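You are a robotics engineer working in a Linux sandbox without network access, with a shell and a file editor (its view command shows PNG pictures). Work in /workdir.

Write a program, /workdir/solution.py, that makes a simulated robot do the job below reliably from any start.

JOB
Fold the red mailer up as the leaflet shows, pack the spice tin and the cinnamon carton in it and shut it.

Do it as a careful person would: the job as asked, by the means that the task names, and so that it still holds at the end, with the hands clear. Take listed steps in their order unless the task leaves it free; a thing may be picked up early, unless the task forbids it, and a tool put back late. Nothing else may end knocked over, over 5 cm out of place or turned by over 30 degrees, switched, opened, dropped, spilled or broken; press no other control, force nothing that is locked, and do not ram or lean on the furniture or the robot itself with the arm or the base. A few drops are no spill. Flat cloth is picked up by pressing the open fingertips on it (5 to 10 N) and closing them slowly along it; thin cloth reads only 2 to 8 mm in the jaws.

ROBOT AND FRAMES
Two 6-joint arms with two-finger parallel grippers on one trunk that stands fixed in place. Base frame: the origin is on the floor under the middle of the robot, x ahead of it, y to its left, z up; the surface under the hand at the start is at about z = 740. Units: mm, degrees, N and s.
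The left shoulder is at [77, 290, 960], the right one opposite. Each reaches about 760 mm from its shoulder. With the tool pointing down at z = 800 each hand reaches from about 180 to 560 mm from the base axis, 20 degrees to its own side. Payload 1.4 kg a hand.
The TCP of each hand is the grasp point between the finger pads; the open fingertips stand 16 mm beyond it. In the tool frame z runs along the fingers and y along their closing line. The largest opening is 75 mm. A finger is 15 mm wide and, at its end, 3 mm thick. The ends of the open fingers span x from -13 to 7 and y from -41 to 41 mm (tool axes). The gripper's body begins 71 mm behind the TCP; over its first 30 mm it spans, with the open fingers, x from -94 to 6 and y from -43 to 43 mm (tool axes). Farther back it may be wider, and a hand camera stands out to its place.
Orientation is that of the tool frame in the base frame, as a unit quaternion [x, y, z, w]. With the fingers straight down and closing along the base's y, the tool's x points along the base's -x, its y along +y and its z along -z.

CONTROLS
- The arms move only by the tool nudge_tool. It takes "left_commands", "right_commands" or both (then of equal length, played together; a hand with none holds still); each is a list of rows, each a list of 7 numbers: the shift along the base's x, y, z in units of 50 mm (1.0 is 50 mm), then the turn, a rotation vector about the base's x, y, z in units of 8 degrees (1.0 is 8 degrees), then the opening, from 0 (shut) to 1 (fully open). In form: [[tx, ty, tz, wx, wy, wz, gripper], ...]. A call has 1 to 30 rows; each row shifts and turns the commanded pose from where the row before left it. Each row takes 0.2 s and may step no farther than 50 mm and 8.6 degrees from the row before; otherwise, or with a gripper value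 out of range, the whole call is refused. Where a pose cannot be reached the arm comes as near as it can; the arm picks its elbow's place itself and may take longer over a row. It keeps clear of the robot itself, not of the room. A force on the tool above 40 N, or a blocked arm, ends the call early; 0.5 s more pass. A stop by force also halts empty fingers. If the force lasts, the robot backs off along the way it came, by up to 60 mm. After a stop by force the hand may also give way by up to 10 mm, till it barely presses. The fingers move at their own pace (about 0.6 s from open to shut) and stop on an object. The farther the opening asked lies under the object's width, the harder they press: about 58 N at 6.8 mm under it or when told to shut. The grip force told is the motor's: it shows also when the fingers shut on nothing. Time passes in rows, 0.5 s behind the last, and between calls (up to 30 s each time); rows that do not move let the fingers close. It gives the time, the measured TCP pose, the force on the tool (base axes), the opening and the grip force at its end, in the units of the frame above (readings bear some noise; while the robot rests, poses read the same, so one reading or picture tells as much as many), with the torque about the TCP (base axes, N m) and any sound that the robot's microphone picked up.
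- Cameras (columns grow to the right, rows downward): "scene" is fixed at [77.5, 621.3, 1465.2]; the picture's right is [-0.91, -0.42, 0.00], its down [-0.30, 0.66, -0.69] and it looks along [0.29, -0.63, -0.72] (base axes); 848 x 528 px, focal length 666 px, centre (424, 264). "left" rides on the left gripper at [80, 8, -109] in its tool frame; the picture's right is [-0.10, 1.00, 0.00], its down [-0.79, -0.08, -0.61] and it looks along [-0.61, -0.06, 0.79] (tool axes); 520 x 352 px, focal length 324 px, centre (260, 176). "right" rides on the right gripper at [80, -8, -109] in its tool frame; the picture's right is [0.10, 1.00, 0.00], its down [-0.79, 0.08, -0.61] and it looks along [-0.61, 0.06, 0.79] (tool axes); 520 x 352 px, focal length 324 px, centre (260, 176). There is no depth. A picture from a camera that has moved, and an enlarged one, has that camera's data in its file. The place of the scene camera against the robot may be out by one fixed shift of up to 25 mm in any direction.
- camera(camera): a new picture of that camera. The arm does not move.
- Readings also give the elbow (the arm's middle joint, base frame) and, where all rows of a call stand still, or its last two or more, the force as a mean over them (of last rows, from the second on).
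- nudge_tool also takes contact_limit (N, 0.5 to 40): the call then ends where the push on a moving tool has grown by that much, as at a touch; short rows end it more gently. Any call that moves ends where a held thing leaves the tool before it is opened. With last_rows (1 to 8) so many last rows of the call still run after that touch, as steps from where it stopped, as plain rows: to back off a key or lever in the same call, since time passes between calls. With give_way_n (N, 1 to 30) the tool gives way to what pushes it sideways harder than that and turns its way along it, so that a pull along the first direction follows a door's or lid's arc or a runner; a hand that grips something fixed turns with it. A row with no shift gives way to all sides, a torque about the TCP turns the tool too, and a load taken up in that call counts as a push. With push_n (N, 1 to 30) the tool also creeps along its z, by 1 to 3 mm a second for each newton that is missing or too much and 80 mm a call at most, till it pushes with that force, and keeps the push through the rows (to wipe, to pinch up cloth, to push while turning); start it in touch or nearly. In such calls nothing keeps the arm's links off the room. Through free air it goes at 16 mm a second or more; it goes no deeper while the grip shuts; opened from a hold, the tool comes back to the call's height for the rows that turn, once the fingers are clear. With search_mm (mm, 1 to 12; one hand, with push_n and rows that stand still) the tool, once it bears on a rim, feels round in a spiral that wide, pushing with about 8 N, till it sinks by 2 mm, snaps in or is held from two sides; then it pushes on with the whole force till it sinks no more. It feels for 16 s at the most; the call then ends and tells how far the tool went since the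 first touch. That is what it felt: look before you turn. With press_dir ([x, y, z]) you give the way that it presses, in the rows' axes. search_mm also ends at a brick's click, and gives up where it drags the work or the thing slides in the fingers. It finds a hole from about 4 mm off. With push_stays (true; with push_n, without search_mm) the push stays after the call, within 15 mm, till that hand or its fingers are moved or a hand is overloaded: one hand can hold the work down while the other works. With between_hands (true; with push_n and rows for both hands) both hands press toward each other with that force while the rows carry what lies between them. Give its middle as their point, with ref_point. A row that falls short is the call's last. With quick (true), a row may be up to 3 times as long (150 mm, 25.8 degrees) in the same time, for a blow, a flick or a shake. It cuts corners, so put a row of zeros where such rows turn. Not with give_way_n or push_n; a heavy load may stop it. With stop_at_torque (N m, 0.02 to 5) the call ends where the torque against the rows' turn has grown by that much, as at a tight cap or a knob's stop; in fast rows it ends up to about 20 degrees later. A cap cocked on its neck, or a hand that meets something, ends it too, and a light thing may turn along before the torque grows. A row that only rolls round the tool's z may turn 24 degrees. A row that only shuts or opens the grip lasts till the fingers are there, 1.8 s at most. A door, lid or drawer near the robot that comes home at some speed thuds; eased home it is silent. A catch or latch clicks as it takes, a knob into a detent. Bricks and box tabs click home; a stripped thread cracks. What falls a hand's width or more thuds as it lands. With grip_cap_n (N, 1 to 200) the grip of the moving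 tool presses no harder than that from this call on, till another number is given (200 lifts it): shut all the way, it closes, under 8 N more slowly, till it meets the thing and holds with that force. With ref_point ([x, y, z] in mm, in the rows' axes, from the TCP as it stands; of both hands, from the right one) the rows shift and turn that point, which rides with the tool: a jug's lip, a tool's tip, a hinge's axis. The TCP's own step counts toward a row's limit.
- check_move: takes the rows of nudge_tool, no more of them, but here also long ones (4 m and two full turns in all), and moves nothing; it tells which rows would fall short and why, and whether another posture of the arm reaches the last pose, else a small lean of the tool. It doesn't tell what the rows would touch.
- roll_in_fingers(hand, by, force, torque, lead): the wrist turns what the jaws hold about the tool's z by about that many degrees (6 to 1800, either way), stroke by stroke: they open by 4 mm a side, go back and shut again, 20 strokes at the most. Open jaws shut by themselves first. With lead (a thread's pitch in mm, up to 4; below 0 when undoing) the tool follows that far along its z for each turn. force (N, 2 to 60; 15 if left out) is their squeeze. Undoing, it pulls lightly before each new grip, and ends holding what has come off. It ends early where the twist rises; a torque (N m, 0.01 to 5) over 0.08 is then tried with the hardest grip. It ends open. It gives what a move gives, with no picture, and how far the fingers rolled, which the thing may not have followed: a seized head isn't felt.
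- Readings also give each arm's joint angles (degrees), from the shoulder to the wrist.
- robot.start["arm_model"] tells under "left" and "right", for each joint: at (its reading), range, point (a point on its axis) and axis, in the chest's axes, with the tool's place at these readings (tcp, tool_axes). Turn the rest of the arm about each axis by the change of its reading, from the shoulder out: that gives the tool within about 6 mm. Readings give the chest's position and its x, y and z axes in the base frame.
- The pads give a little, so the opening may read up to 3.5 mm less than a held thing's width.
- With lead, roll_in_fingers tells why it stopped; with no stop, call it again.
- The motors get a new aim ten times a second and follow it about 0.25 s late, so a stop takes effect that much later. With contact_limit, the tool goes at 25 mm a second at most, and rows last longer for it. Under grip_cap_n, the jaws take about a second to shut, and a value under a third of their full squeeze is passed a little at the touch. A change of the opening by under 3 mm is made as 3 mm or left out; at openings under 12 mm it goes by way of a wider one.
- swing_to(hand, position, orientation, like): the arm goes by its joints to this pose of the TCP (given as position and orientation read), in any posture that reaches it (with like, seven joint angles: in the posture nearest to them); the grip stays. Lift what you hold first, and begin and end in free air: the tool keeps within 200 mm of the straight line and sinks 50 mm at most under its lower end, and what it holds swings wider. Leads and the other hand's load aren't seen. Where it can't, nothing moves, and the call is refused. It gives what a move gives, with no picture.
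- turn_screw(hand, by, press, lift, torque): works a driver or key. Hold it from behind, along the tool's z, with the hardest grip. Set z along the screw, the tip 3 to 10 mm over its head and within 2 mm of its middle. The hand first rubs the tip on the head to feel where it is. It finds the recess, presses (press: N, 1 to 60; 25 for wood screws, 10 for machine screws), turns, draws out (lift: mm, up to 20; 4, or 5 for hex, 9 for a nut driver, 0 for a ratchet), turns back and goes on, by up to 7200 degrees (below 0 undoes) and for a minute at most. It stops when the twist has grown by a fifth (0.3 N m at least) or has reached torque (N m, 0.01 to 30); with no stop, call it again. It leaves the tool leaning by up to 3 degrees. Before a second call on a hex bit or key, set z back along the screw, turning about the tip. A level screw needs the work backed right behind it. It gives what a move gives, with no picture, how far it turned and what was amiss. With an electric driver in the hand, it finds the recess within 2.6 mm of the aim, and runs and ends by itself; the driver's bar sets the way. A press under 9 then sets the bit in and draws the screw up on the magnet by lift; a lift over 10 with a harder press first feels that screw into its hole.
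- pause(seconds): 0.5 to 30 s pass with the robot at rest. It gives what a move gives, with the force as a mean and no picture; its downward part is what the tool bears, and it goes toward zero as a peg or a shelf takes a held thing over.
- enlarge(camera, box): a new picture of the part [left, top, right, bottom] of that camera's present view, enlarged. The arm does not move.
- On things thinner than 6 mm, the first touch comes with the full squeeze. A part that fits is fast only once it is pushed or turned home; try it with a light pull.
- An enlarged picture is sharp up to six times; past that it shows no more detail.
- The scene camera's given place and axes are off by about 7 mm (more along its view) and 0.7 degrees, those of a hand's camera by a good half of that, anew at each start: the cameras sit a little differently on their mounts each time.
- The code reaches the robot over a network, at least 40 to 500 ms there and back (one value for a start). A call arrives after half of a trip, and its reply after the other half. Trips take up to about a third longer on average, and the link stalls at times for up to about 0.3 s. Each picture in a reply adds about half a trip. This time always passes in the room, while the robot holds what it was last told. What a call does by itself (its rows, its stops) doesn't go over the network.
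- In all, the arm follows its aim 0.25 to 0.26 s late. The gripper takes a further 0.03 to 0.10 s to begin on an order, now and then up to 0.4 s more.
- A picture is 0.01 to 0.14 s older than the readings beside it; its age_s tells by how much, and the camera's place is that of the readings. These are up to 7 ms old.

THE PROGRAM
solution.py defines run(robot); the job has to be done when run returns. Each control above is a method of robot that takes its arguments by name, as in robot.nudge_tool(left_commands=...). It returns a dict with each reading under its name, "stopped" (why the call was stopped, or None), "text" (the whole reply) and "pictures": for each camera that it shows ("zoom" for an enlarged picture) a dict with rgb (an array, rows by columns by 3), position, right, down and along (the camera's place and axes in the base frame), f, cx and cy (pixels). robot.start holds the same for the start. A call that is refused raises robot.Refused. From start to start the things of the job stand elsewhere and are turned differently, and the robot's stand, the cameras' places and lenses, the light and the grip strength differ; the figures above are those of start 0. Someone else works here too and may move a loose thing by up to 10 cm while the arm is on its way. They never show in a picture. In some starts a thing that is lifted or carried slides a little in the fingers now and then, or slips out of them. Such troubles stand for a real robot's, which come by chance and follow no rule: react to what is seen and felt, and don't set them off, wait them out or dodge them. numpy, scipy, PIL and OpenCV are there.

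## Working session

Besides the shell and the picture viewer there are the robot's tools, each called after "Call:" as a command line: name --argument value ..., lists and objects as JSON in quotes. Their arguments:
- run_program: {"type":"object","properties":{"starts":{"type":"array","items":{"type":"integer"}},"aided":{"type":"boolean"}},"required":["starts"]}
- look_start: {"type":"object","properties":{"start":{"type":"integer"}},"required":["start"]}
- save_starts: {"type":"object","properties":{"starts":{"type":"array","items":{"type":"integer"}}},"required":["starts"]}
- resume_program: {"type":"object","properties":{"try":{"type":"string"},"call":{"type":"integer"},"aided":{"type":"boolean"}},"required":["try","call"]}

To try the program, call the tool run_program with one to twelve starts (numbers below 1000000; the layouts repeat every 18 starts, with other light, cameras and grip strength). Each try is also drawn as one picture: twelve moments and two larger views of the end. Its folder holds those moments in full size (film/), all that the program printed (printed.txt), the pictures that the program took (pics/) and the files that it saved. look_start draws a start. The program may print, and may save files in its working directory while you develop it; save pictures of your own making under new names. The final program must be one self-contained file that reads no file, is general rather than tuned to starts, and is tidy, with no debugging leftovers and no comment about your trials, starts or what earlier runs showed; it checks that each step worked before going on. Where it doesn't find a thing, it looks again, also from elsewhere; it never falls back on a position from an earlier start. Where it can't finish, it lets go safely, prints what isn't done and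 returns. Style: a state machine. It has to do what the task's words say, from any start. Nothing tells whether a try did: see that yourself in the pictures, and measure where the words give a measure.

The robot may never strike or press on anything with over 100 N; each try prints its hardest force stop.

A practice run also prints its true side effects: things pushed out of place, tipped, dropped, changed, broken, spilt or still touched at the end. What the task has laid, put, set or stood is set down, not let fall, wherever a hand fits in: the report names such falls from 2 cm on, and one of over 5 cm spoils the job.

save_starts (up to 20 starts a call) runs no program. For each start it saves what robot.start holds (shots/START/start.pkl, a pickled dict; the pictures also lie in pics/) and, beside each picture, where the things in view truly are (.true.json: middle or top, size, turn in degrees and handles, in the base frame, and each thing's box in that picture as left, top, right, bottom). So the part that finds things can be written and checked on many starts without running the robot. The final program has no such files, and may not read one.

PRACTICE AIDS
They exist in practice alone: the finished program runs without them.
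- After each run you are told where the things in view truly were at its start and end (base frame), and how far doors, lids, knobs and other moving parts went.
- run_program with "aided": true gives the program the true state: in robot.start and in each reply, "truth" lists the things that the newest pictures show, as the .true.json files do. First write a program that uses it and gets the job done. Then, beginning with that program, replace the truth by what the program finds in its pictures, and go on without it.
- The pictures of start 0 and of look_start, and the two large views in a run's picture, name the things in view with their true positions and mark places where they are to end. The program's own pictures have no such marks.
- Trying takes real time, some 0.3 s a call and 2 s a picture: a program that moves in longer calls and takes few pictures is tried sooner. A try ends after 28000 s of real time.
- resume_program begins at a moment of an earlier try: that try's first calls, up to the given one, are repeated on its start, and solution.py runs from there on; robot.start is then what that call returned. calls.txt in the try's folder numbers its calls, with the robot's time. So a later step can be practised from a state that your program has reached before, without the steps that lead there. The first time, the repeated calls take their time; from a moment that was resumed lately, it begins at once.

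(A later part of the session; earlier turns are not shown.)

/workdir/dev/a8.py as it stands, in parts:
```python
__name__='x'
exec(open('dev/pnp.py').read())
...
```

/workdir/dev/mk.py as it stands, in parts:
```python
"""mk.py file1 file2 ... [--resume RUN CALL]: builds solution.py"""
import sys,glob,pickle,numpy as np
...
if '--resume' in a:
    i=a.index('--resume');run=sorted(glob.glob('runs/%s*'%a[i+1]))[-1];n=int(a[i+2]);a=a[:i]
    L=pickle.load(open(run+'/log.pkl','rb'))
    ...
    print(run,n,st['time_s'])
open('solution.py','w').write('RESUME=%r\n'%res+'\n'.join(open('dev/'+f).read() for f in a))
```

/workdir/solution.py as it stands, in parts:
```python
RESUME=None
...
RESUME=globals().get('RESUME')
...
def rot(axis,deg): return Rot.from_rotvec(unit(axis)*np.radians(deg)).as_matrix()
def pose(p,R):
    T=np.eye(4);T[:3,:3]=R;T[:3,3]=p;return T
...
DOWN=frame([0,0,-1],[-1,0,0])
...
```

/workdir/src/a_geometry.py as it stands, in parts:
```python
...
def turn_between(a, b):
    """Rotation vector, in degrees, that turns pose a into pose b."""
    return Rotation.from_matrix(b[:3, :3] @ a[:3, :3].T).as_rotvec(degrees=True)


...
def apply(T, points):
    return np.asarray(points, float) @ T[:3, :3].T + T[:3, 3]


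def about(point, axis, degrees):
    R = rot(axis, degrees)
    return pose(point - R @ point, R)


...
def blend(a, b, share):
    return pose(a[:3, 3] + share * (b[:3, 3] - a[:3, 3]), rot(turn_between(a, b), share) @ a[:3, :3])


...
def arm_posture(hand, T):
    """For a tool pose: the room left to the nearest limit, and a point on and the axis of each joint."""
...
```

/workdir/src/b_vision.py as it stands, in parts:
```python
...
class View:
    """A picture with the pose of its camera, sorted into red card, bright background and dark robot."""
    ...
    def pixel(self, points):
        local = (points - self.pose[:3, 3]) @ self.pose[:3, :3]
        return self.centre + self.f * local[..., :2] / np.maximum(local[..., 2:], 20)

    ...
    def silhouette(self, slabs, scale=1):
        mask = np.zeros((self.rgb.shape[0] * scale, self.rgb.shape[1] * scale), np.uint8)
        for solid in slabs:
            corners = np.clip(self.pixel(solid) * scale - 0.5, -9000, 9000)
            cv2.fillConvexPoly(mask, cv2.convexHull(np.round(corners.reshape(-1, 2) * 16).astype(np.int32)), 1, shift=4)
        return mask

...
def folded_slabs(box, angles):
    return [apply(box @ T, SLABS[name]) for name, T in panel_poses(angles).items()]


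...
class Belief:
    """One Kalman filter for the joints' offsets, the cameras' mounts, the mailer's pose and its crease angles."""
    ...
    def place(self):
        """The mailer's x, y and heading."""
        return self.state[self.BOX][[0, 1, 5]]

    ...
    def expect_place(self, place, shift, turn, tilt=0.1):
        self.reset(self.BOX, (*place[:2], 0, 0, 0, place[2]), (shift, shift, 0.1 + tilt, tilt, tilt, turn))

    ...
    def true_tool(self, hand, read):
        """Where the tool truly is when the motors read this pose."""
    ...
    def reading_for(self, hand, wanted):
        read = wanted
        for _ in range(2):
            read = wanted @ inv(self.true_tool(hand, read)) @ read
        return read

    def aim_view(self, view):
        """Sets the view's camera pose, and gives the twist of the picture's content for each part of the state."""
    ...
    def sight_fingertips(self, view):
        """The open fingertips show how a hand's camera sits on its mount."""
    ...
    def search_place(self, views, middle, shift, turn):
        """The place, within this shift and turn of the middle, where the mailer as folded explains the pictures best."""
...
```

```bash
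cd /workdir; cat > src/c_motion.py <<'E'


# ---------------------------------------------------------------- moving the arms

class Snag(Exception):
    """A step did not go as planned."""


STIFFNESS = vec(80, 80, 80, 20, 15, 10)
FRICTION = vec(0.12, 0.5, 0.4, 0.2, 0.28, 0.2)
OPEN, SHUT = 75.0, 0.0
TIP = vec(2, 0, 16)


class Path:
    """Rows for one hand: the true pose wanted, the opening, and the force that the fingertips are to exert."""

    def __init__(self, hand, row):
        self.hand, self.rows, self.last = hand, [], row

    def to(self, *poses, step=42, turn=7.5, grip=None, push=(0, 0, 0)):
        for goal in poses:
            start, opening, force = self.last
            count = int(np.ceil(max(np.linalg.norm(goal[:3, 3] - start[:3, 3]) / step,
                                    np.linalg.norm(turn_between(start, goal)) / turn,
                                    np.linalg.norm(force - push) / 4, 1)))
            self.rows += [(blend(start, goal, share), opening if grip is None else grip, force + share * (push - force))
                          for share in np.arange(1, count + 1) / count]
            self.last = self.rows[-1]
        return self

    def stay(self, seconds, grip=None):
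        self.last = (self.last[0], self.last[1] if grip is None else grip, self.last[2])
        self.rows += [self.last] * int(round(seconds / 0.2))
        return self


class Rig:
    """The two arms and their cameras, driven in true poses."""

    def __init__(self, robot):
        self.robot, self.reading = robot, dict(robot.start)
        self.belief = Belief({hand: inv(self.read(hand)) @ self.view(hand).told for hand in HANDS})
        self.aim, self.row, self.sense = {}, {}, {}
        for hand in HANDS:
            self.restart(hand, self.width(hand))

    def restart(self, hand, opening):
        self.aim[hand], self.sense[hand] = self.read(hand), np.zeros(6)
        self.row[hand] = (self.tool(hand), opening, np.zeros(3))

    def call(self, control, **arguments):
        self.reading.update(getattr(self.robot, control)(**arguments))
        return self.reading

    def read(self, hand):
        return pose(self.reading[hand + "_position"], Rotation.from_quat(self.reading[hand + "_orientation"]).as_matrix())

    def tool(self, hand):
        return self.belief.true_tool(hand, self.read(hand))

    def width(self, hand):
        return self.reading[hand + "_gripper_width"]

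    def lag(self, hand):
        """From where the fingertips are to where they should be."""
        return apply(self.row[hand][0], TIP) - apply(self.tool(hand), TIP)

    def view(self, camera):
        return View(camera, self.reading["pictures"][camera])

    def look(self, camera):
        self.call("camera", camera=camera)
        view = self.view(camera)
        self.belief.aim_view(view)
        return view

    def path(self, hand):
        return Path(hand, self.row[hand])

    def aims(self, hand, rows):
        """The motors' aims for these rows: offset so that the soft joints overcome their friction and exert the force."""
        aims, sense = [], self.sense[hand]
        before = arm_posture(hand, self.belief.reading_for(hand, self.row[hand][0]))[3]
        for goal, _, force in rows:
            aim = self.belief.reading_for(hand, goal)
            _, points, axes, angles = arm_posture(hand, aim)
            sense, before = np.clip(sense + (angles - before) / 0.35, -1, 1), angles
            torques = (axes * np.cross(apply(aim, TIP) - points, force)).sum(1) / 1000
            for point, axis, offset in reversed(list(zip(points, axes, np.degrees(torques / STIFFNESS) + FRICTION * sense))):
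                aim = about(point, axis, offset) @ aim
            if arm_posture(hand, aim)[0] < -1:
                raise Snag(f"the {hand} hand cannot reach {np.round(goal[:3, 3])}")
            aims.append(aim)
        return aims, sense

    def run(self, *paths, **options):
        """Plays the paths together."""
        length = max(len(path.rows) for path in paths)
        rows = {path.hand: path.rows + [path.last] * (length - len(path.rows)) for path in paths}
        plans = {hand: self.aims(hand, rows[hand]) for hand in rows}
        commands = {hand: [] for hand in rows}
        for i in range(length):
            steps = {hand: (plans[hand][0][i][:3, 3] - self.aim[hand][:3, 3], turn_between(self.aim[hand], plans[hand][0][i]))
                     for hand in rows}
            parts = 1 + int(max(max(np.linalg.norm(shift) / 49.5, np.linalg.norm(turn) / 8.5) for shift, turn in steps.values()))
            for hand, (shift, turn) in steps.items():
                commands[hand] += [np.r_[shift / 50 / parts, turn / 8 / parts, rows[hand][i][1] / OPEN].tolist()] * parts
                self.aim[hand] = plans[hand][0][i]
        for hand in rows:
            self.row[hand], self.sense[hand] = rows[hand][-1], plans[hand][1]
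        for first in range(0, len(commands[paths[0].hand]), 30):
            batch = {hand: commands[hand][first:first + 30] for hand in rows}
            reply = self.call("nudge_tool", **{hand + "_commands": batch[hand] for hand in rows}, **options)
            short = [reply.pop(key) for key in list(reply) if "out of reach" in key]
            if reply["stopped"] or short:
                for hand in rows:
                    self.restart(hand, batch[hand][-1][6] * OPEN)
                raise Snag(f"a move ended early: {reply['stopped'] or short}")

    def wait(self, seconds):
        self.call("pause", seconds=seconds)
E
cat > dev/harness.py <<'E'
import pickle,base64,zlib,traceback
np.set_printoptions(precision=1,suppress=True,linewidth=200)
class Dev:
    """wraps the robot: counts calls, keeps truth, writes trace"""
    def __init__(s,robot):
        s.robot=robot;s.start=robot.start;s.Refused=robot.Refused;s.n=0;s.truth={};s.t=open('trace.txt','w');s.snaps={};s.job=None;s.note(robot.start);s.pics=[]
    def note(s,r):
        for t in r.get('truth',[]): s.truth[t['name'].replace('red mailer ','')]=t
    def angles(s):
        if 'red mailer' not in s.truth: return ''
        ab=lambda n:''.join(w[0] for w in n.split()).upper() if ' ' in n else n
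        m=s.truth['red mailer']
        return f"[{m['centre'][0]:.0f} {m['centre'][1]:.0f} {m['centre'][2]:.0f} {m['yaw']+90:.0f} t{m['tilt']}] "+' '.join(f"{ab(n)}={t['now']:.0f}" for n,t in sorted(s.truth.items()) if 'now' in t and abs(t['now'])>1.5)
    def log(s,t): s.t.write(t+'\n');s.t.flush()
    def __getattr__(s,name):
        def f(**kw):
            r=getattr(s.robot,name)(**kw);s.n+=1;s.note(r);g=s.job.rig;old=g.reading;g.reading={**old,**r};t=f"{s.n:3d} {r.get('time_s',0):5.1f} {sys._getframe(3).f_code.co_name if name=='nudge_tool' else name} "
            Bi=inv(g.belief.box)
            for h in HANDS:
                if h+'_commands' in kw: t+=f"{h[0]}:{np.round(apply(Bi@g.tool(h),TIP)).astype(int)} lag{np.round(g.lag(h)@Bi[:3,:3].T).astype(int)} F{np.round(r[h+'_wrist_force']@Bi[:3,:3].T).astype(int)} w{r[h+'_gripper_width']:.0f} "
            if 'camera' in kw: t+=kw['camera']+' '
            for k,v in r.items():
                if v and('sound' in k or 'hear' in k or 'reach' in k or k=='stopped'): t+=f'<{k}:{v}> '
            s.log(t+(s.angles() if 'camera' not in kw else ''));g.reading=old
            return r
        return f
    def snap(s,state):
        j=s.job;g=j.rig
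        d=dict(job={k:v for k,v in j.__dict__.items() if k!='rig'},belief=g.belief.__dict__,aim=g.aim,row=g.row,sense=g.sense,reading={k:v for k,v in g.reading.items() if k not in('pictures','truth','text')},truth=s.truth,n=s.n,state=state)
        s.snaps[s.n]=pickle.dumps(d);pickle.dump(s.snaps,open('snaps.pkl','wb'));s.log(f'--- {state} @{s.n}')
import sys
_fit=Belief.fit
def fit_dbg(self,view,guess=None):
    before=(self.state.copy(),self.cov.copy())
    r=_fit(self,view,guess);im=np.ascontiguousarray(view.rgb[...,::-1].astype(np.uint8))
    for sl in folded_slabs(self.box,self.angles): cv2.polylines(im,[np.round((np.clip(view.pixel(sl[1]),-2000,2000)-.5)*8).astype(np.int32)],1,(0,255,255),1,cv2.LINE_AA,3)
    cv2.imwrite(f'fit_{DEV.n:03d}_{view.camera}.jpg',im)
    DEV.log(f"    fit {r[0]:.2f}/{r[1]} {self.place} "+' '.join(f"{''.join(w[0] for w in n.split())}={a:.0f}" for n,a in self.angles.items() if abs(a)>1.5))
    return r
Belief.fit=fit_dbg
def shot(cam='scene',P=(0,0,40),half=170):
    g=DEV.job.rig
    if cam!='scene': return DEV.camera(camera=cam)
    v=DEV.job.scene_view;P=apply(g.belief.box,P);u=v.pixel(P);w=half*v.f/((P-v.pose[:3,3])@v.pose[:3,2])
    DEV.enlarge(camera='scene',box=[int(x) for x in(max(0,u[0]-w*1.6),max(0,u[1]-w),min(848,u[0]+w*1.6),min(528,u[1]+w))])
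def run(robot):
    global DEV
    DEV=Dev(robot);state='survey'
    if RESUME:
        d=pickle.loads(zlib.decompress(base64.b64decode(RESUME)));job=Job.__new__(Job);job.__dict__.update(d['job'])
        g=job.rig=Rig.__new__(Rig);g.robot=DEV;g.reading=d['reading'];g.aim,g.row,g.sense=d['aim'],d['row'],d['sense'];g.belief=Belief.__new__(Belief);g.belief.__dict__.update(d['belief'])
        DEV.truth=d['truth'];DEV.n=d['n'];state=BEGIN or d['state']
    else:
        job=Job(DEV);v=job.rig.view('scene');v.rgb=v.smooth=v.card=None;job.scene_view=v
    DEV.job=job
    step=job.step
    def traced(state):
        if state in STOP: return None
        DEV.job.__dict__.pop('step',None);DEV.snap(state);job.step=traced
        return step(state)
    job.step=traced
    try: job.work(state)
    except Exception: DEV.log(traceback.format_exc());print(traceback.format_exc()[-400:])
    job.__dict__.pop('step',None);DEV.snap('end')
E
cat > dev/build.py <<'E'
"""build.py [extra.py ...] [--resume RUN CALL] [--begin STATE] [--stop a,b] [--final]"""
import sys,glob,pickle,base64,zlib
a=sys.argv[1:]
def opt(n,k):
    if n not in a: return None
    i=a.index(n);v=a[i+1:i+1+k];del a[i:i+1+k];return v
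res,beg,stop,final=opt('--resume',2),opt('--begin',1),opt('--stop',1),opt('--final',0)
src=''.join(open(f).read() for f in sorted(glob.glob('src/*.py')))
if final is None:
    R=None
    if res:
        run=sorted(glob.glob('runs/%s*'%res[0]))[-1];R=base64.b64encode(zlib.compress(pickle.load(open(run+'/snaps.pkl','rb'))[int(res[1])])).decode();print(run)
    src+='\nRESUME=%r\nBEGIN=%r\nSTOP=%r\n'%(R,beg and beg[0],stop[0].split(',') if stop else [])+open('dev/harness.py').read()+''.join('\n'+open('dev/'+f).read() for f in a)
compile(src,'solution.py','exec');open('solution.py','w').write(src)
E
cat > src/e_job.py <<'E'


# ---------------------------------------------------------------- hand poses in the mailer's frame
# Poses are written for the left side; `Job.at` mirrors them for the right.

FLIP = np.diag([1.0, -1, 1, 1])


def attitude(lean=0.0, back=0.0, swing=0.0):
    """Fingers down and closing along v; then tipped back toward the robot, leant out to the side, swung to the front."""
    return rot(Z, swing) @ rot(X, -lean) @ rot(Y, -back) @ DOWN


def tip_at(point, rotation, tip=TIP):
    return pose(np.asarray(point, float) - rotation @ tip, rotation)


def finger(side, opening=OPEN):
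    return TIP + side * opening / 2 * Y


# ---------------------------------------------------------------- the job

class Job:
    def __init__(self, robot):
        self.rig = Rig(robot)

    @property
    def belief(self):
        return self.rig.belief

    def at(self, side, T):
        return self.belief.box @ (T if side == "left" else FLIP @ T @ FLIP)

    def observe(self, camera, search=False):
        view = self.rig.look(camera)
        guess = self.belief.search_place([view], self.belief.place, 42, 6) if search else None
        return self.belief.fit(view, guess)

    def park(self, hand):
        return pose((330, SIGN[hand] * 330, 960), DOWN)

    def survey(self):
        rig, belief = self.rig, self.belief
        rig.run(*[rig.path(hand).to(pose((340, SIGN[hand] * 140, 1000), DOWN), grip=OPEN) for hand in HANDS])
        views = [rig.look(hand) for hand in HANDS] + [rig.look("scene")]
        for view in views[:2]:
            belief.sight_fingertips(view)
        belief.expect_place(belief.search_place(views, (380, 0, 0), 224, 54), 40, 10)
        for view in views:
            belief.fit(view, belief.search_place([view], belief.place, 42, 6))
        return "test"

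    def step(self, state):
        return getattr(self, state)()

    def work(self, state="survey"):
        while state:
            state = self.step(state)
E
cat > dev/x1.py <<'E'
def pinch_lift(self,hand,side,u,hinge,edge,back,gap=7,press=10,cap=5,gamma=42,swing=0,tilt=2.2):
    rig=self.rig;vA=edge+gap-75
    def P(lean,z=0,w=75,dv=0): return self.at(side,pose((0,0,0),rot(Z,swing))@tip_at((u,vA+dv,CARD+z),attitude(lean,back),finger(-1,w)))
    rig.run(rig.path(hand).to(P(tilt,110),grip=OPEN).to(P(tilt,60)))
    self.belief.expect_place(self.belief.place,8,2);self.observe(hand)
    rig.run(rig.path(hand).to(P(tilt,12),step=25))
    off=pose(rig.lag(hand)*[1,1,0])
    rig.run(rig.path(hand).to(off@P(tilt),step=8).to(off@P(tilt),push=(0,0,-press)))
    rig.run(rig.path(hand).to(off@P(tilt,w=75-gap),push=(0,0,-press),grip=30).stay(1),grip_cap_n=cap);shot(hand)
    rig.run(rig.path(hand).to(*[off@P(-g,w=75-gap-g/8) for g in(0,5,10,15)],push=(0,0,-press),turn=4));shot(hand)
    rig.run(rig.path(hand).to(*[off@P(-g,w=75-gap-g/8) for g in np.linspace(15,gamma,5)[1:]],push=(0,0,-press)).stay(1));shot(hand)
    rig.run(rig.path(hand).stay(.6,grip=OPEN).to(off@P(-gamma,10)).to(P(-gamma/2,50),P(0,90)),grip_cap_n=200);shot(hand)
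def test(self):
    rig=self.rig
    rig.run(rig.path('right').to(self.park('right')))
    pinch_lift(self,'left','left',190,87,143.3,35)
    pinch_lift(self,'left','left',0,170.2,233.3,0,gap=5)
    rig.run(rig.path('left').to(self.park('left')))
    pinch_lift(self,'right','right',190,87,143.3,35,cap=8,press=12)
    pinch_lift(self,'right','right',0,170.2,233.3,0,gap=5,cap=8,press=12)
Job.test=test
E
python3 dev/build.py x1.py
```

```text
(no output)
```

Call:
run_program --starts '[0,7]' --aided true

```text
start 0: the program crashed; ended at 0 s after 0 calls; force stops 0; side effects: none; picture: runs/015_start0/film.png
truly, at the start (base frame, mm): red mailer middle [329.0, -13.0, 741.0], turned -80.0 degrees; spice tin middle [394.0, 370.0, 750.0], turned -121.0 degrees; red mailer inside top [333.0, -12.0, 743.0], turned -80.0 degrees; cinnamon carton middle [460.0, -387.0, 750.0], turned -71.0 degrees; red mailer left outer wall middle [307.0, 116.0, 741.0], turned to -0.0 degrees (shut 90.0, open 0.0); red mailer left wall top middle [301.0, 152.0, 741.0], turned to 0.0 degrees (shut 90.0, open 0.0); red mailer left inner wall middle [295.0, 186.0, 741.0], turned to 0.0 degrees (shut 90.0, open 0.0); red mailer left back ear middle [398.0, 122.0, 741.0], turned to 0.0 degrees (shut 90.0, open 0.0); red mailer left front ear middle [220.0, 92.0, 741.0], turned to -0.0 degrees (shut 90.0, open 0.0); red mailer right outer wall middle [351.0, -142.0, 741.0], turned to -0.0 degrees (shut 90.0, open 0.0); red mailer right front ear middle [260.0, -148.0, 741.0], turned to -0.0 degrees (shut 90.0, open 0.0); red mailer right wall top middle [357.0, -177.0, 741.0], turned to 0.0 degrees (shut 90.0, open 0.0); red mailer right inner wall middle [363.0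, -212.0, 741.0], turned to 0.0 degrees (shut 90.0, open 0.0); red mailer front wall middle [239.0, -28.0, 741.0], turned to 0.0 degrees (shut 90.0, open 0.0); red mailer back wall middle [420.0, 2.0, 741.0], turned to -0.0 degrees (shut 90.0, open 0.0); red mailer right back ear middle [438.0, -117.0, 741.0], turned to 0.0 degrees (shut 90.0, open 0.0)
truly, at the end (base frame, mm): red mailer middle [329.0, -13.0, 741.0], turned -80.0 degrees; spice tin middle [394.0, 370.0, 750.0], turned -121.0 degrees; red mailer inside top [333.0, -12.0, 743.0], turned -80.0 degrees; cinnamon carton middle [460.0, -387.0, 750.0], turned -71.0 degrees; red mailer left outer wall middle [307.0, 116.0, 741.0], turned to -0.0 degrees (shut 90.0, open 0.0); red mailer left wall top middle [301.0, 152.0, 741.0], turned to 0.0 degrees (shut 90.0, open 0.0); red mailer left inner wall middle [295.0, 186.0, 741.0], turned to 0.0 degrees (shut 90.0, open 0.0); red mailer left back ear middle [398.0, 122.0, 741.0], turned to 0.0 degrees (shut 90.0, open 0.0); red mailer left front ear middle [220.0, 92.0, 741.0], turned to -0.0 degrees (shut 90.0, open 0.0); red mailer right outer wall middle [351.0, -142.0, 741.0], turned to -0.0 degrees (shut 90.0, open 0.0); red mailer right front ear middle [260.0, -148.0, 741.0], turned to -0.0 degrees (shut 90.0, open 0.0); red mailer right wall top middle [357.0, -177.0, 741.0], turned to 0.0 degrees (shut 90.0, open 0.0); red mailer right inner wall middle [363.0, -212.0, 741.0], turned to 0.0 degrees (shut 90.0, open 0.0); red mailer front wall middle [239.0, -28.0, 741.0], turned to 0.0 degrees (shut 90.0, open 0.0); red mailer back wall middle [420.0, 2.0, 741.0], turned to -0.0 degrees (shut 90.0, open 0.0); red mailer right back ear middle [438.0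, -117.0, 741.0], turned to 0.0 degrees (shut 90.0, open 0.0)
truly, parts that move: red mailer left outer wall turns from 90 (shut) to 0 (open) degrees: -0 at the start, -0 to -0 on the way, -0 at the end; red mailer left wall top turns from 90 (shut) to 0 (open) degrees: 0 at the start, 0 to 0 on the way, 0 at the end; red mailer left inner wall turns from 90 (shut) to 0 (open) degrees: 0 at the start, 0 to 0 on the way, 0 at the end; red mailer left back ear turns from 90 (shut) to 0 (open) degrees: 0 at the start, 0 to 0 on the way, 0 at the end; red mailer left front ear turns from 90 (shut) to 0 (open) degrees: -0 at the start, -0 to -0 on the way, -0 at the end; red mailer right outer wall turns from 90 (shut) to 0 (open) degrees: -0 at the start, -0 to -0 on the way, -0 at the end; red mailer right front ear turns from 90 (shut) to 0 (open) degrees: -0 at the start, -0 to -0 on the way, -0 at the end; red mailer right wall top turns from 90 (shut) to 0 (open) degrees: 0 at the start, 0 to 0 on the way, 0 at the end
 DEV.job.__dict__.pop('step',None);DEV.snap(state);job.step=traced
                                      ~~~~~~~~^^^^^^^
  File "solution.py", line 672, in snap
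    s.snaps[s.n]=pickle.dumps(d);pickle.dump(s.snaps,open('snaps.pkl','wb'));s.log(f'--- {state} @{s.n}')
                 ~~~~~~~~~~~~^^^
_pickle.PicklingError: Can't pickle <class '<run_path>.View'>: import of module '<run_path>' failed

Traceback (most recent call last):
  File "solution.py", line 706, in run
    job.__dict__.pop('step',None);DEV.snap('end')
                                  ~~~~~~~~^^^^^^^
  File "solution.py", line 672, in snap
    s.snaps[s.n]=pickle.dumps(d);pickle.dump(s.snaps,open('snaps.pkl','wb'));s.log(f'--- {state} @{s.n}')
                 ~~~~~~~~~~~~^^^
_pickle.PicklingError: Can't pickle <class '<run_path>.View'>: import of module '<run_path>' failed

start 7: the program crashed; ended at 0 s after 0 calls; force stops 0; side effects: none; picture: runs/015_start7/film.png
truly, at the start (base frame, mm): red mailer middle [309.0, 7.0, 741.0], turned -110.0 degrees; spice tin middle [447.0, 278.0, 750.0], turned 23.0 degrees; red mailer inside top [313.0, 6.0, 743.0], turned -110.0 degrees; cinnamon carton middle [341.0, -311.0, 750.0], turned 76.0 degrees; red mailer left outer wall middle [355.0, 130.0, 741.0], turned to -0.0 degrees (shut 90.0, open 0.0); red mailer left front ear middle [267.0, 152.0, 741.0], turned to -0.0 degrees (shut 90.0, open 0.0); red mailer left wall top middle [367.0, 164.0, 741.0], turned to 0.0 degrees (shut 90.0, open 0.0); red mailer right back ear middle [352.0, -138.0, 741.0], turned to 0.0 degrees (shut 90.0, open 0.0); red mailer right lid wing middle [442.0, -160.0, 741.0], turned to 0.0 degrees (shut 90.0, open 0.0); red mailer left inner wall middle [379.0, 197.0, 741.0], turned to 0.0 degrees (shut 90.0, open 0.0); red mailer front wall middle [224.0, 39.0, 741.0], turned to 0.0 degrees (shut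 90.0, open 0.0); red mailer left back ear middle [436.0, 90.0, 741.0], turned to 0.0 degrees (shut 90.0, open 0.0); red mailer right wall top middle [252.0, -149.0, 741.0], turned to 0.0 degrees (shut 90.0, open 0.0); red mailer right inner wall middle [240.0, -182.0, 741.0], turned to 0.0 degrees (shut 90.0, open 0.0); red mailer right outer wall middle [264.0, -116.0, 741.0], turned to -0.0 degrees (shut 90.0, open 0.0); red mailer back wall middle [396.0, -24.0, 741.0], turned to -0.0 degrees (shut 90.0, open 0.0)
truly, at the end (base frame, mm): red mailer middle [309.0, 7.0, 741.0], turned -110.0 degrees; spice tin middle [447.0, 278.0, 750.0], turned 23.0 degrees; red mailer inside top [313.0, 6.0, 743.0], turned -110.0 degrees; cinnamon carton middle [341.0, -311.0, 750.0], turned 76.0 degrees; red mailer left outer wall middle [355.0, 130.0, 741.0], turned to -0.0 degrees (shut 90.0, open 0.0); red mailer left front ear middle [267.0, 152.0, 741.0], turned to -0.0 degrees (shut 90.0, open 0.0); red mailer left wall top middle [367.0, 164.0, 741.0], turned to 0.0 degrees (shut 90.0, open 0.0); red mailer right back ear middle [352.0, -138.0, 741.0], turned to 0.0 degrees (shut 90.0, open 0.0); red mailer right lid wing middle [442.0, -160.0, 741.0], turned to 0.0 degrees (shut 90.0, open 0.0); red mailer left inner wall middle [379.0, 197.0, 741.0], turned to 0.0 degrees (shut 90.0, open 0.0); red mailer front wall middle [224.0, 39.0, 741.0], turned to 0.0 degrees (shut 90.0, open 0.0); red mailer left back ear middle [436.0, 90.0, 741.0], turned to 0.0 degrees (shut 90.0, open 0.0); red mailer right wall top middle [252.0, -149.0, 741.0], turned to 0.0 degrees (shut 90.0, open 0.0); red mailer right inner wall middle [240.0, -182.0, 741.0], turned to 0.0 degrees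 (shut 90.0, open 0.0); red mailer right outer wall middle [264.0, -116.0, 741.0], turned to -0.0 degrees (shut 90.0, open 0.0); red mailer back wall middle [396.0, -24.0, 741.0], turned to -0.0 degrees (shut 90.0, open 0.0)
truly, parts that move: red mailer left outer wall turns from 90 (shut) to 0 (open) degrees: -0 at the start, -0 to -0 on the way, -0 at the end; red mailer left front ear turns from 90 (shut) to 0 (open) degrees: -0 at the start, -0 to -0 on the way, -0 at the end; red mailer left wall top turns from 90 (shut) to 0 (open) degrees: 0 at the start, 0 to 0 on the way, 0 at the end; red mailer right back ear turns from 90 (shut) to 0 (open) degrees: 0 at the start, 0 to 0 on the way, 0 at the end; red mailer right lid wing turns from 90 (shut) to 0 (open) degrees: 0 at the start, 0 to 0 on the way, 0 at the end; red mailer left inner wall turns from 90 (shut) to 0 (open) degrees: 0 at the start, 0 to 0 on the way, 0 at the end; red mailer front wall turns from 90 (shut) to 0 (open) degrees: 0 at the start, 0 to 0 on the way, 0 at the end; red mailer left back ear turns from 90 (shut) to 0 (open) degrees: 0 at the start, 0 to 0 on the way, 0 at the end
 DEV.job.__dict__.pop('step',None);DEV.snap(state);job.step=traced
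                                      ~~~~~~~~^^^^^^^
  File "solution.py", line 672, in snap
    s.snaps[s.n]=pickle.dumps(d);pickle.dump(s.snaps,open('snaps.pkl','wb'));s.log(f'--- {state} @{s.n}')
                 ~~~~~~~~~~~~^^^
_pickle.PicklingError: Can't pickle <class '<run_path>.View'>: import of module '<run_path>' failed

Traceback (most recent call last):
  File "solution.py", line 706, in run
    job.__dict__.pop('step',None);DEV.snap('end')
                                  ~~~~~~~~^^^^^^^
  File "solution.py", line 672, in snap
    s.snaps[s.n]=pickle.dumps(d);pickle.dump(s.snaps,open('snaps.pkl','wb'));s.log(f'--- {state} @{s.n}')
                 ~~~~~~~~~~~~^^^
_pickle.PicklingError: Can't pickle <class '<run_path>.View'>: import of module '<run_path>' failed
```

```bash
cd /workdir; cat runs/015*/trace.txt | grep -v camera
```

```text
Traceback (most recent call last):
  File "solution.py", line 704, in run
    try: job.work(state)
         ~~~~~~~~^^^^^^^
  File "solution.py", line 638, in work
    state = self.step(state)
  File "solution.py", line 701, in traced
    DEV.job.__dict__.pop('step',None);DEV.snap(state);job.step=traced
                                      ~~~~~~~~^^^^^^^
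  File "solution.py", line 672, in snap
    s.snaps[s.n]=pickle.dumps(d);pickle.dump(s.snaps,open('snaps.pkl','wb'));s.log(f'--- {state} @{s.n}')
                 ~~~~~~~~~~~~^^^
_pickle.PicklingError: Can't pickle <class '<run_path>.View'>: import of module '<run_path>' failed

Traceback (most recent call last):
  File "solution.py", line 704, in run
    try: job.work(state)
         ~~~~~~~~^^^^^^^
  File "solution.py", line 638, in work
    state = self.step(state)
  File "solution.py", line 701, in traced
    DEV.job.__dict__.pop('step',None);DEV.snap(state);job.step=traced
                                      ~~~~~~~~^^^^^^^
  File "solution.py", line 672, in snap
    s.snaps[s.n]=pickle.dumps(d);pickle.dump(s.snaps,open('snaps.pkl','wb'));s.log(f'--- {state} @{s.n}')
                 ~~~~~~~~~~~~^^^
_pickle.PicklingError: Can't pickle <class '<run_path>.View'>: import of module '<run_path>' failed
```

```bash
cd /workdir; python3 - <<'E'
s=open('dev/harness.py').read()
s=s.replace("v=DEV.job.scene_view;","v=View.__new__(View);v.__dict__.update(DEV.job.scene_view);")
s=s.replace("job.scene_view=v","job.scene_view=v.__dict__")
open('dev/harness.py','w').write(s)
E
cat > dev/mock.py <<'E'
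"""mock.py start [start ...]: runs solution.py against an ideal kinematic robot and reports tight clearances"""
import sys,os,pickle,json,numpy as np,cv2
sys.dont_write_bytecode=True
G={'__name__':'sol'};exec(compile(open('/workdir/solution.py').read(),'/workdir/solution.py','exec'),G);globals().update({k:v for k,v in G.items() if not k.startswith('__')})
exec(open('/workdir/dev/hand.py').read())
class Mock:
    class Refused(Exception): pass
    def __init__(s,n):
        s.start=pickle.load(open(f'/workdir/shots/{n}/start.pkl','rb'));s.start.pop('truth',None);s.r={k:v for k,v in s.start.items() if k!='pictures'}
        tr={t['name']:t for c in('scene','left','right') for t in json.load(open(f'/workdir/shots/{n}/pics/000_{c}.true.json'))['things']}
        m=tr['red mailer'];s.B0=pose((*m['centre'][:2],740),rot(Z,m['yaw']+90));s.items={k:[pose(tr[k]['centre'],rot(Z,tr[k]['yaw'])),tr[k]['size']] for k in('spice tin','cinnamon carton')}
        s.T={h:pose(s.r[h+'_position'],Rotation.from_quat(s.r[h+'_orientation']).as_matrix()) for h in HANDS};s.w={h:75. for h in HANDS}
        s.M={h:inv(s.T[h])@View(h,s.start['pictures'][h]).told for h in HANDS};s.t=0;s.worst={};s.held={};s.pics=0
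    def reply(s,**k):
        r=dict(time_s=s.t,stopped=None,text='',pictures={})
        for h in HANDS: r.update({h+'_position':s.T[h][:3,3].tolist(),h+'_orientation':Rotation.from_matrix(s.T[h][:3,:3]).as_quat().tolist(),h+'_gripper_width':max(s.w[h],s.items[s.held[h][0]][1][1]-1 if h in s.held else 0),h+'_wrist_force':[0,0,0],h+'_finger_force':0})
        return {**r,**k}
    def note(s,what,d):
        f=sys._getframe();names=[]
        while f: 
            if f.f_code.co_filename.endswith('solution.py'): names.append(f.f_code.co_name)
            f=f.f_back
        names=[n for n in names if n not in('f','call','run','step','traced','work')]
        k=('/'.join(names[::-1]),what)
        if d<s.worst.get(k,(1e9,))[0]: s.worst[k]=(d,G['DEV'].n+1)
    def nudge_tool(s,**kw):
        n=max(len(kw.get(h+'_commands',[])) for h in HANDS);assert 1<=n<=30;g=G['DEV'].job.rig
        for i in range(n):
            for h in HANDS:
                if h+'_commands' in kw:
                    c=np.array(kw[h+'_commands'][i]);assert np.linalg.norm(c[:3])<=1 and np.linalg.norm(c[3:6])*8<=8.6 and 0<=c[6]<=1
                    s.T[h]=pose(s.T[h][:3,3]+50*c[:3],rot(c[3:6],8)@s.T[h][:3,:3]);s.w[h]=75*c[6]
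                    if s.w[h]>60: s.held.pop(h,None)
                    elif h not in s.held and s.w[h]<40:
                        for k,(T,sz) in s.items.items():
                            if np.linalg.norm(T[:3,3]-s.T[h][:3,3])<30: s.held[h]=(k,inv(s.T[h])@T)
                    if h in s.held: s.items[s.held[h][0]][0]=s.T[h]@s.held[h][1]
            P={h:hand_points(h,s.T[h],s.w[h]) for h in HANDS}
            for h in HANDS:
                if h+'_commands' not in kw: continue
                p,far=P[h];s.note(h+' reach',arm_posture(h,s.T[h])[0]*4)
                s.note(h+' table',p[far,2].min()-740)
                s.note(h+' plate',box_dist(p,vec(20,0,855),vec(130,445,22)).min())
                q=apply(inv(s.B0),p);s.note(h+' leaflet',np.where(abs(q[:,1])<330,(310+np.minimum(q[:,2],300)*.55-q[:,0])*.87,999).min())
                for k,(T,sz) in s.items.items():
                    if h not in s.held: s.note(h+' '+k,box_dist(apply(inv(T),p[far]),0,np.array(sz)/2).min())
            s.note('hands',cKDTree(P['left'][0]).query(P['right'][0])[0].min())
        s.t+=.2*n+.7;return s.reply()
    def pause(s,seconds): s.t+=seconds+.2;return s.reply()
    def enlarge(s,camera,box): return s.reply()
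    def camera(s,camera):
        s.t+=.4;s.pics+=1;p=dict(s.start['pictures'][camera]);b=G['DEV'].job.belief
        if camera!='scene':
            C=s.T[camera]@s.M[camera];p.update(position=C[:3,3],right=C[:3,0],down=C[:3,1],along=C[:3,2])
        v=View(camera,p);b.aim_view(v);im=np.zeros_like(p['rgb']);im[:]=(140,175,145)
        for k,(T,sz) in s.items.items():
            for f,col in((1,(205,160,40) if 'tin' in k else(25,80,45)),(.75,(225,220,205))):
                im[v.silhouette([apply(T,[(a*sz[0]/2*f,c*sz[1]/2*f,z) for a in(-1,1) for c in(-1,1) for z in((-10,10) if f==1 else(10,))])])>0]=col
        im[v.silhouette(folded_slabs(b.box if b.place.any() else s.B0,b.angles))>0]=(150,45,42)
        p['rgb']=cv2.GaussianBlur(im,(0,0),.7);return s.reply(pictures={camera:p})
os.makedirs('/tmp/mock',exist_ok=True);os.chdir('/tmp/mock');allw={}
for n in sys.argv[1:]:
    m=Mock(n);print('start',n,end=' ');G['run'](m);print(f'{m.t:.0f}s {G["DEV"].n} calls {m.pics} pics')
    for k,(d,c) in m.worst.items():
        if d<(25 if k[1]=='hands' else 12): allw.setdefault(k,[]).append(f'{n}:{d:.0f}@{c}')
for k,v in allw.items(): print(*k,' '.join(v[:9]))
E
cat > dev/hand.py <<'E'
from scipy.spatial import cKDTree
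FSEC=[(16,-5,6,2.5),(0,-18,6,4.5),(-14,-29,6,7),(-36,-48,6,14),(-46,-62,6,18),(-54,-92,6,23),(-71,-92,6,23)]
def boxpts(x,y,z): return np.array([[a,b,c] for a in x for b in y for c in z],float)
def cyl(c,r,z,n=10): return np.array([[c[0]+r*np.cos(t),c[1]+r*np.sin(t),k] for t in np.arange(n)*2*np.pi/n for k in z])
def hand_parts(h,w):
    P=[]
    for sg in(1,-1):
        for a,b in zip(FSEC,FSEC[1:]): P.append(np.vstack([boxpts(s[1:3],[sg*w/2,sg*(w/2+s[3])],[s[0]]) for s in(a,b)]))
    cy=8*SIGN[h];L=np.linspace
    return P+[boxpts(L(-94,6,5),L(-43,43,4),[-71,-101]),cyl([-44,0],30,L(-101,-195,5)),boxpts([70,98],[cy-12,cy+12],[-103,-131]),boxpts(L(-20,80,5),[cy-7,cy+7],[-114,-126])]
_S=np.array([[np.cos(a)*np.cos(b),np.sin(a)*np.cos(b),np.sin(b)] for a in np.arange(8)*np.pi/4 for b in(-.9,0,.9)])
def arm_parts(h,T):
    pts=arm_posture(h,T)[1];L=np.linspace
    return [np.vstack([a+(b-a)*f+r*_S for f in L(0,1,n)]) for a,b,r,n in((pts[4],pts[3],38,3),(pts[3],pts[2],36,7))]
def hand_points(h,T,w):
    p=np.vstack(hand_parts(h,w));a=np.vstack(arm_parts(h,T))
    return np.vstack([apply(T,p),a]),np.r_[p[:,2]<-30,np.ones(len(a),bool)]
def box_dist(p,c,half):
    d=abs(p-c)-half;return np.linalg.norm(np.maximum(d,0),axis=1)+np.minimum(d.max(1),0)
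E
python3 dev/build.py x1.py; time python3 dev/mock.py 0 7
```

```text
start 0 72s 54 calls 23 pics
start 7 72s 54 calls 23 pics
test/pinch_lift left table 0:-13@16 7:-19@16
test/pinch_lift right table 0:-27@41 7:-13@41
test/pinch_lift right plate 7:-7@46
real	0m7.553s
user	0m7.417s
sys	0m0.809s
```

```bash
cd /workdir; sed -i "s/^exec(open('\/workdir\/dev\/hand.py').read())/exec(open('\/workdir\/dev\/hand.py').read());G['STIFFNESS']=G['STIFFNESS']*1e6/" dev/mock.py; python3 dev/mock.py 0 3 11 15
```

```text
start 0 72s 54 calls 23 pics
start 3 ^^^^^^^^^^^^^^^^^^^^^^^^^^^^^^^^^^^^^^^^^^^^^^^^^^^^^^^^^^^^^^^
  File "/workdir/solution.py", line 558, in run
    plans = {hand: self.aims(hand, rows[hand]) for hand in rows}
                   ~~~~~~~~~^^^^^^^^^^^^^^^^^^
  File "/workdir/solution.py", line 550, in aims
    raise Snag(f"the {hand} hand cannot reach {np.round(goal[:3, 3])}")
sol.Snag: the right hand cannot reach [556. -38. 771.]

50s 38 calls 16 pics
start 11 ^^^^^^^^^^^^^^^^^^^^^^^^^^^^^^^^^^^^^^^^^^^^^^^^^^^^^^^^^^^^^^^
  File "/workdir/solution.py", line 558, in run
    plans = {hand: self.aims(hand, rows[hand]) for hand in rows}
                   ~~~~~~~~~^^^^^^^^^^^^^^^^^^
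  File "/workdir/solution.py", line 550, in aims
    raise Snag(f"the {hand} hand cannot reach {np.round(goal[:3, 3])}")
sol.Snag: the right hand cannot reach [524. -22. 771.]

52s 38 calls 16 pics
start 15 72s 54 calls 23 pics
```

Call:
run_program --starts '[0,15]' --aided true

```text
start 0: the program ran to its end; ended at 80 s after 54 calls; force stops 0; side effects: none; picture: runs/016_start0/film.png
truly, at the start (base frame, mm): red mailer middle [329.0, -13.0, 741.0], turned -80.0 degrees; spice tin middle [394.0, 370.0, 750.0], turned -121.0 degrees; red mailer inside top [333.0, -12.0, 743.0], turned -80.0 degrees; cinnamon carton middle [460.0, -387.0, 750.0], turned -71.0 degrees; red mailer left outer wall middle [307.0, 116.0, 741.0], turned to -0.0 degrees (shut 90.0, open 0.0); red mailer left wall top middle [301.0, 152.0, 741.0], turned to 0.0 degrees (shut 90.0, open 0.0); red mailer left inner wall middle [295.0, 186.0, 741.0], turned to 0.0 degrees (shut 90.0, open 0.0); red mailer left back ear middle [398.0, 122.0, 741.0], turned to 0.0 degrees (shut 90.0, open 0.0); red mailer left front ear middle [220.0, 92.0, 741.0], turned to -0.0 degrees (shut 90.0, open 0.0); red mailer right outer wall middle [351.0, -142.0, 741.0], turned to -0.0 degrees (shut 90.0, open 0.0); red mailer right front ear middle [260.0, -148.0, 741.0], turned to -0.0 degrees (shut 90.0, open 0.0); red mailer right wall top middle [357.0, -177.0, 741.0], turned to 0.0 degrees (shut 90.0, open 0.0); red mailer right inner wall middle [363.0, -212.0, 741.0], turned to 0.0 degrees (shut 90.0, open 0.0); red mailer front wall middle [239.0, -28.0, 741.0], turned to 0.0 degrees (shut 90.0, open 0.0); red mailer back wall middle [420.0, 2.0, 741.0], turned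 to -0.0 degrees (shut 90.0, open 0.0); red mailer right back ear middle [438.0, -117.0, 741.0], turned to 0.0 degrees (shut 90.0, open 0.0)
truly, at the end (base frame, mm): red mailer middle [330.0, -12.0, 742.0], turned -79.0 degrees; spice tin middle [394.0, 370.0, 750.0], turned -121.0 degrees; red mailer inside top [334.0, -12.0, 743.0], turned -79.0 degrees; cinnamon carton middle [460.0, -387.0, 750.0], turned -71.0 degrees; red mailer right inner wall middle [367.0, -210.0, 750.0], turned to 16.8 degrees (shut 90.0, open 0.0); red mailer right wall top middle [360.0, -176.0, 742.0], turned to -0.8 degrees (shut 90.0, open 0.0); red mailer right outer wall middle [354.0, -141.0, 742.0], turned to 0.1 degrees (shut 90.0, open 0.0); red mailer right back ear middle [441.0, -115.0, 742.0], turned to 0.1 degrees (shut 90.0, open 0.0); red mailer right front ear middle [263.0, -148.0, 742.0], turned to 0.1 degrees (shut 90.0, open 0.0); red mailer right lid wing middle [529.0, -88.0, 743.0], turned to 2.8 degrees (shut 90.0, open 0.0); red mailer back wall middle [420.0, 4.0, 742.0], turned to 0.0 degrees (shut 90.0, open 0.0); red mailer front wall middle [240.0, -29.0, 742.0], turned to 0.0 degrees (shut 90.0, open 0.0); red mailer left inner wall middle [293.0, 186.0, 747.0], turned to 7.0 degrees (shut 90.0, open 0.0); red mailer left wall top middle [299.0, 152.0, 742.0], turned to 2.8 degrees (shut 90.0, open 0.0); red mailer lid middle [508.0, 21.0, 742.0], turned to -0.0 degrees (shut 90.0, open 0.0); red mailer left outer wall middle [306.0, 116.0, 742.0], turned to 0.0 degrees (shut 90.0, open 0.0)
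truly, parts that move: red mailer left outer wall turns from 90 (shut) to 0 (open) degrees: -0 at the start, -0.3 to -0 on the way, 0 at the end; red mailer left wall top turns from 90 (shut) to 0 (open) degrees: 0 at the start, 0 to 9.3 on the way, 2.8 at the end; red mailer left inner wall turns from 90 (shut) to 0 (open) degrees: 0 at the start, -0.1 to 9.2 on the way, 7 at the end; red mailer left back ear turns from 90 (shut) to 0 (open) degrees: 0 at the start, 0 to 0.2 on the way, 0.2 at the end; red mailer left front ear turns from 90 (shut) to 0 (open) degrees: -0 at the start, -0 to 0.1 on the way, 0.1 at the end; red mailer right outer wall turns from 90 (shut) to 0 (open) degrees: -0 at the start, -0.1 to 0.1 on the way, 0.1 at the end; red mailer right front ear turns from 90 (shut) to 0 (open) degrees: -0 at the start, -0 to 0.1 on the way, 0.1 at the end; red mailer right wall top turns from 90 (shut) to 0 (open) degrees: 0 at the start, -0.8 to 7.7 on the way, -0.8 at the end

start 15: the program ran to its end; ended at 76 s after 54 calls; force stops 0; side effects: none; picture: runs/016_start15/film.png
truly, at the start (base frame, mm): red mailer middle [335.0, 3.0, 741.0], turned -110.0 degrees; spice tin middle [456.0, 318.0, 750.0], turned 62.0 degrees; red mailer inside top [339.0, 2.0, 743.0], turned -110.0 degrees; cinnamon carton middle [412.0, -337.0, 750.0], turned 138.0 degrees; red mailer right outer wall middle [290.0, -120.0, 741.0], turned to -0.0 degrees (shut 90.0, open 0.0); red mailer left front ear middle [293.0, 148.0, 741.0], turned to -0.0 degrees (shut 90.0, open 0.0); red mailer right wall top middle [277.0, -153.0, 741.0], turned to 0.0 degrees (shut 90.0, open 0.0); red mailer right back ear middle [378.0, -142.0,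 741.0], turned to 0.0 degrees (shut 90.0, open 0.0); red mailer left outer wall middle [381.0, 126.0, 741.0], turned to -0.0 degrees (shut 90.0, open 0.0); red mailer right inner wall middle [265.0, -186.0, 741.0], turned to 0.0 degrees (shut 90.0, open 0.0); red mailer left wall top middle [393.0, 160.0, 741.0], turned to 0.0 degrees (shut 90.0, open 0.0); red mailer right front ear middle [209.0, -79.0, 741.0], turned to -0.0 degrees (shut 90.0, open 0.0); red mailer front wall middle [250.0, 35.0, 741.0], turned to 0.0 degrees (shut 90.0, open 0.0); red mailer left inner wall middle [405.0, 193.0, 741.0], turned to 0.0 degrees (shut 90.0, open 0.0); red mailer back wall middle [421.0, -28.0, 741.0], turned to -0.0 degrees (shut 90.0, open 0.0); red mailer right lid wing middle [467.0, -164.0, 741.0], turned to 0.0 degrees (shut 90.0, open 0.0)
truly, at the end (base frame, mm): red mailer middle [336.0, 5.0, 742.0], turned -110.0 degrees; spice tin middle [456.0, 318.0, 750.0], turned 62.0 degrees; cinnamon carton middle [412.0, -337.0, 750.0], turned 138.0 degrees; red mailer right inner wall middle [268.0, -185.0, 744.0], turned to 5.7 degrees (shut 90.0, open 0.0); red mailer right wall top middle [280.0, -152.0, 742.0], turned to -1.4 degrees (shut 90.0, open 0.0); red mailer right outer wall middle [292.0, -118.0, 742.0], turned to 0.1 degrees (shut 90.0, open 0.0); red mailer right back ear middle [380.0, -140.0, 742.0], turned to 0.2 degrees (shut 90.0, open 0.0); red mailer right lid wing middle [470.0, -160.0, 746.0], turned to 11.2 degrees (shut 90.0, open 0.0); red mailer back wall middle [422.0, -26.0, 742.0], turned to 0.0 degrees (shut 90.0, open 0.0); red mailer front wall middle [250.0, 36.0, 742.0], turned to 0.0 degrees (shut 90.0, open 0.0); red mailer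 left inner wall middle [403.0, 195.0, 749.0], turned to 9.7 degrees (shut 90.0, open 0.0); red mailer left wall top middle [392.0, 162.0, 742.0], turned to 3.0 degrees (shut 90.0, open 0.0); red mailer left front ear middle [292.0, 149.0, 742.0], turned to 0.0 degrees (shut 90.0, open 0.0); red mailer lid middle [507.0, -56.0, 742.0], turned to -0.0 degrees (shut 90.0, open 0.0); red mailer left outer wall middle [380.0, 128.0, 742.0], turned to 0.0 degrees (shut 90.0, open 0.0); red mailer left back ear middle [461.0, 89.0, 742.0], turned to 0.1 degrees (shut 90.0, open 0.0)
truly, parts that move: red mailer right outer wall turns from 90 (shut) to 0 (open) degrees: -0 at the start, -0.1 to 0.1 on the way, 0.1 at the end; red mailer left front ear turns from 90 (shut) to 0 (open) degrees: -0 at the start, -0 to -0 on the way, 0 at the end; red mailer right wall top turns from 90 (shut) to 0 (open) degrees: 0 at the start, -1.4 to 7.3 on the way, -1.4 at the end; red mailer right back ear turns from 90 (shut) to 0 (open) degrees: 0 at the start, 0 to 0.2 on the way, 0.2 at the end; red mailer left outer wall turns from 90 (shut) to 0 (open) degrees: -0 at the start, -0.1 to -0 on the way, 0 at the end; red mailer right inner wall turns from 90 (shut) to 0 (open) degrees: 0 at the start, -0.1 to 10.9 on the way, 5.7 at the end; red mailer left wall top turns from 90 (shut) to 0 (open) degrees: 0 at the start, 0 to 17.1 on the way, 3 at the end; red mailer right front ear turns from 90 (shut) to 0 (open) degrees: -0 at the start, -0 to 0.1 on the way, 0.1 at the end
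```

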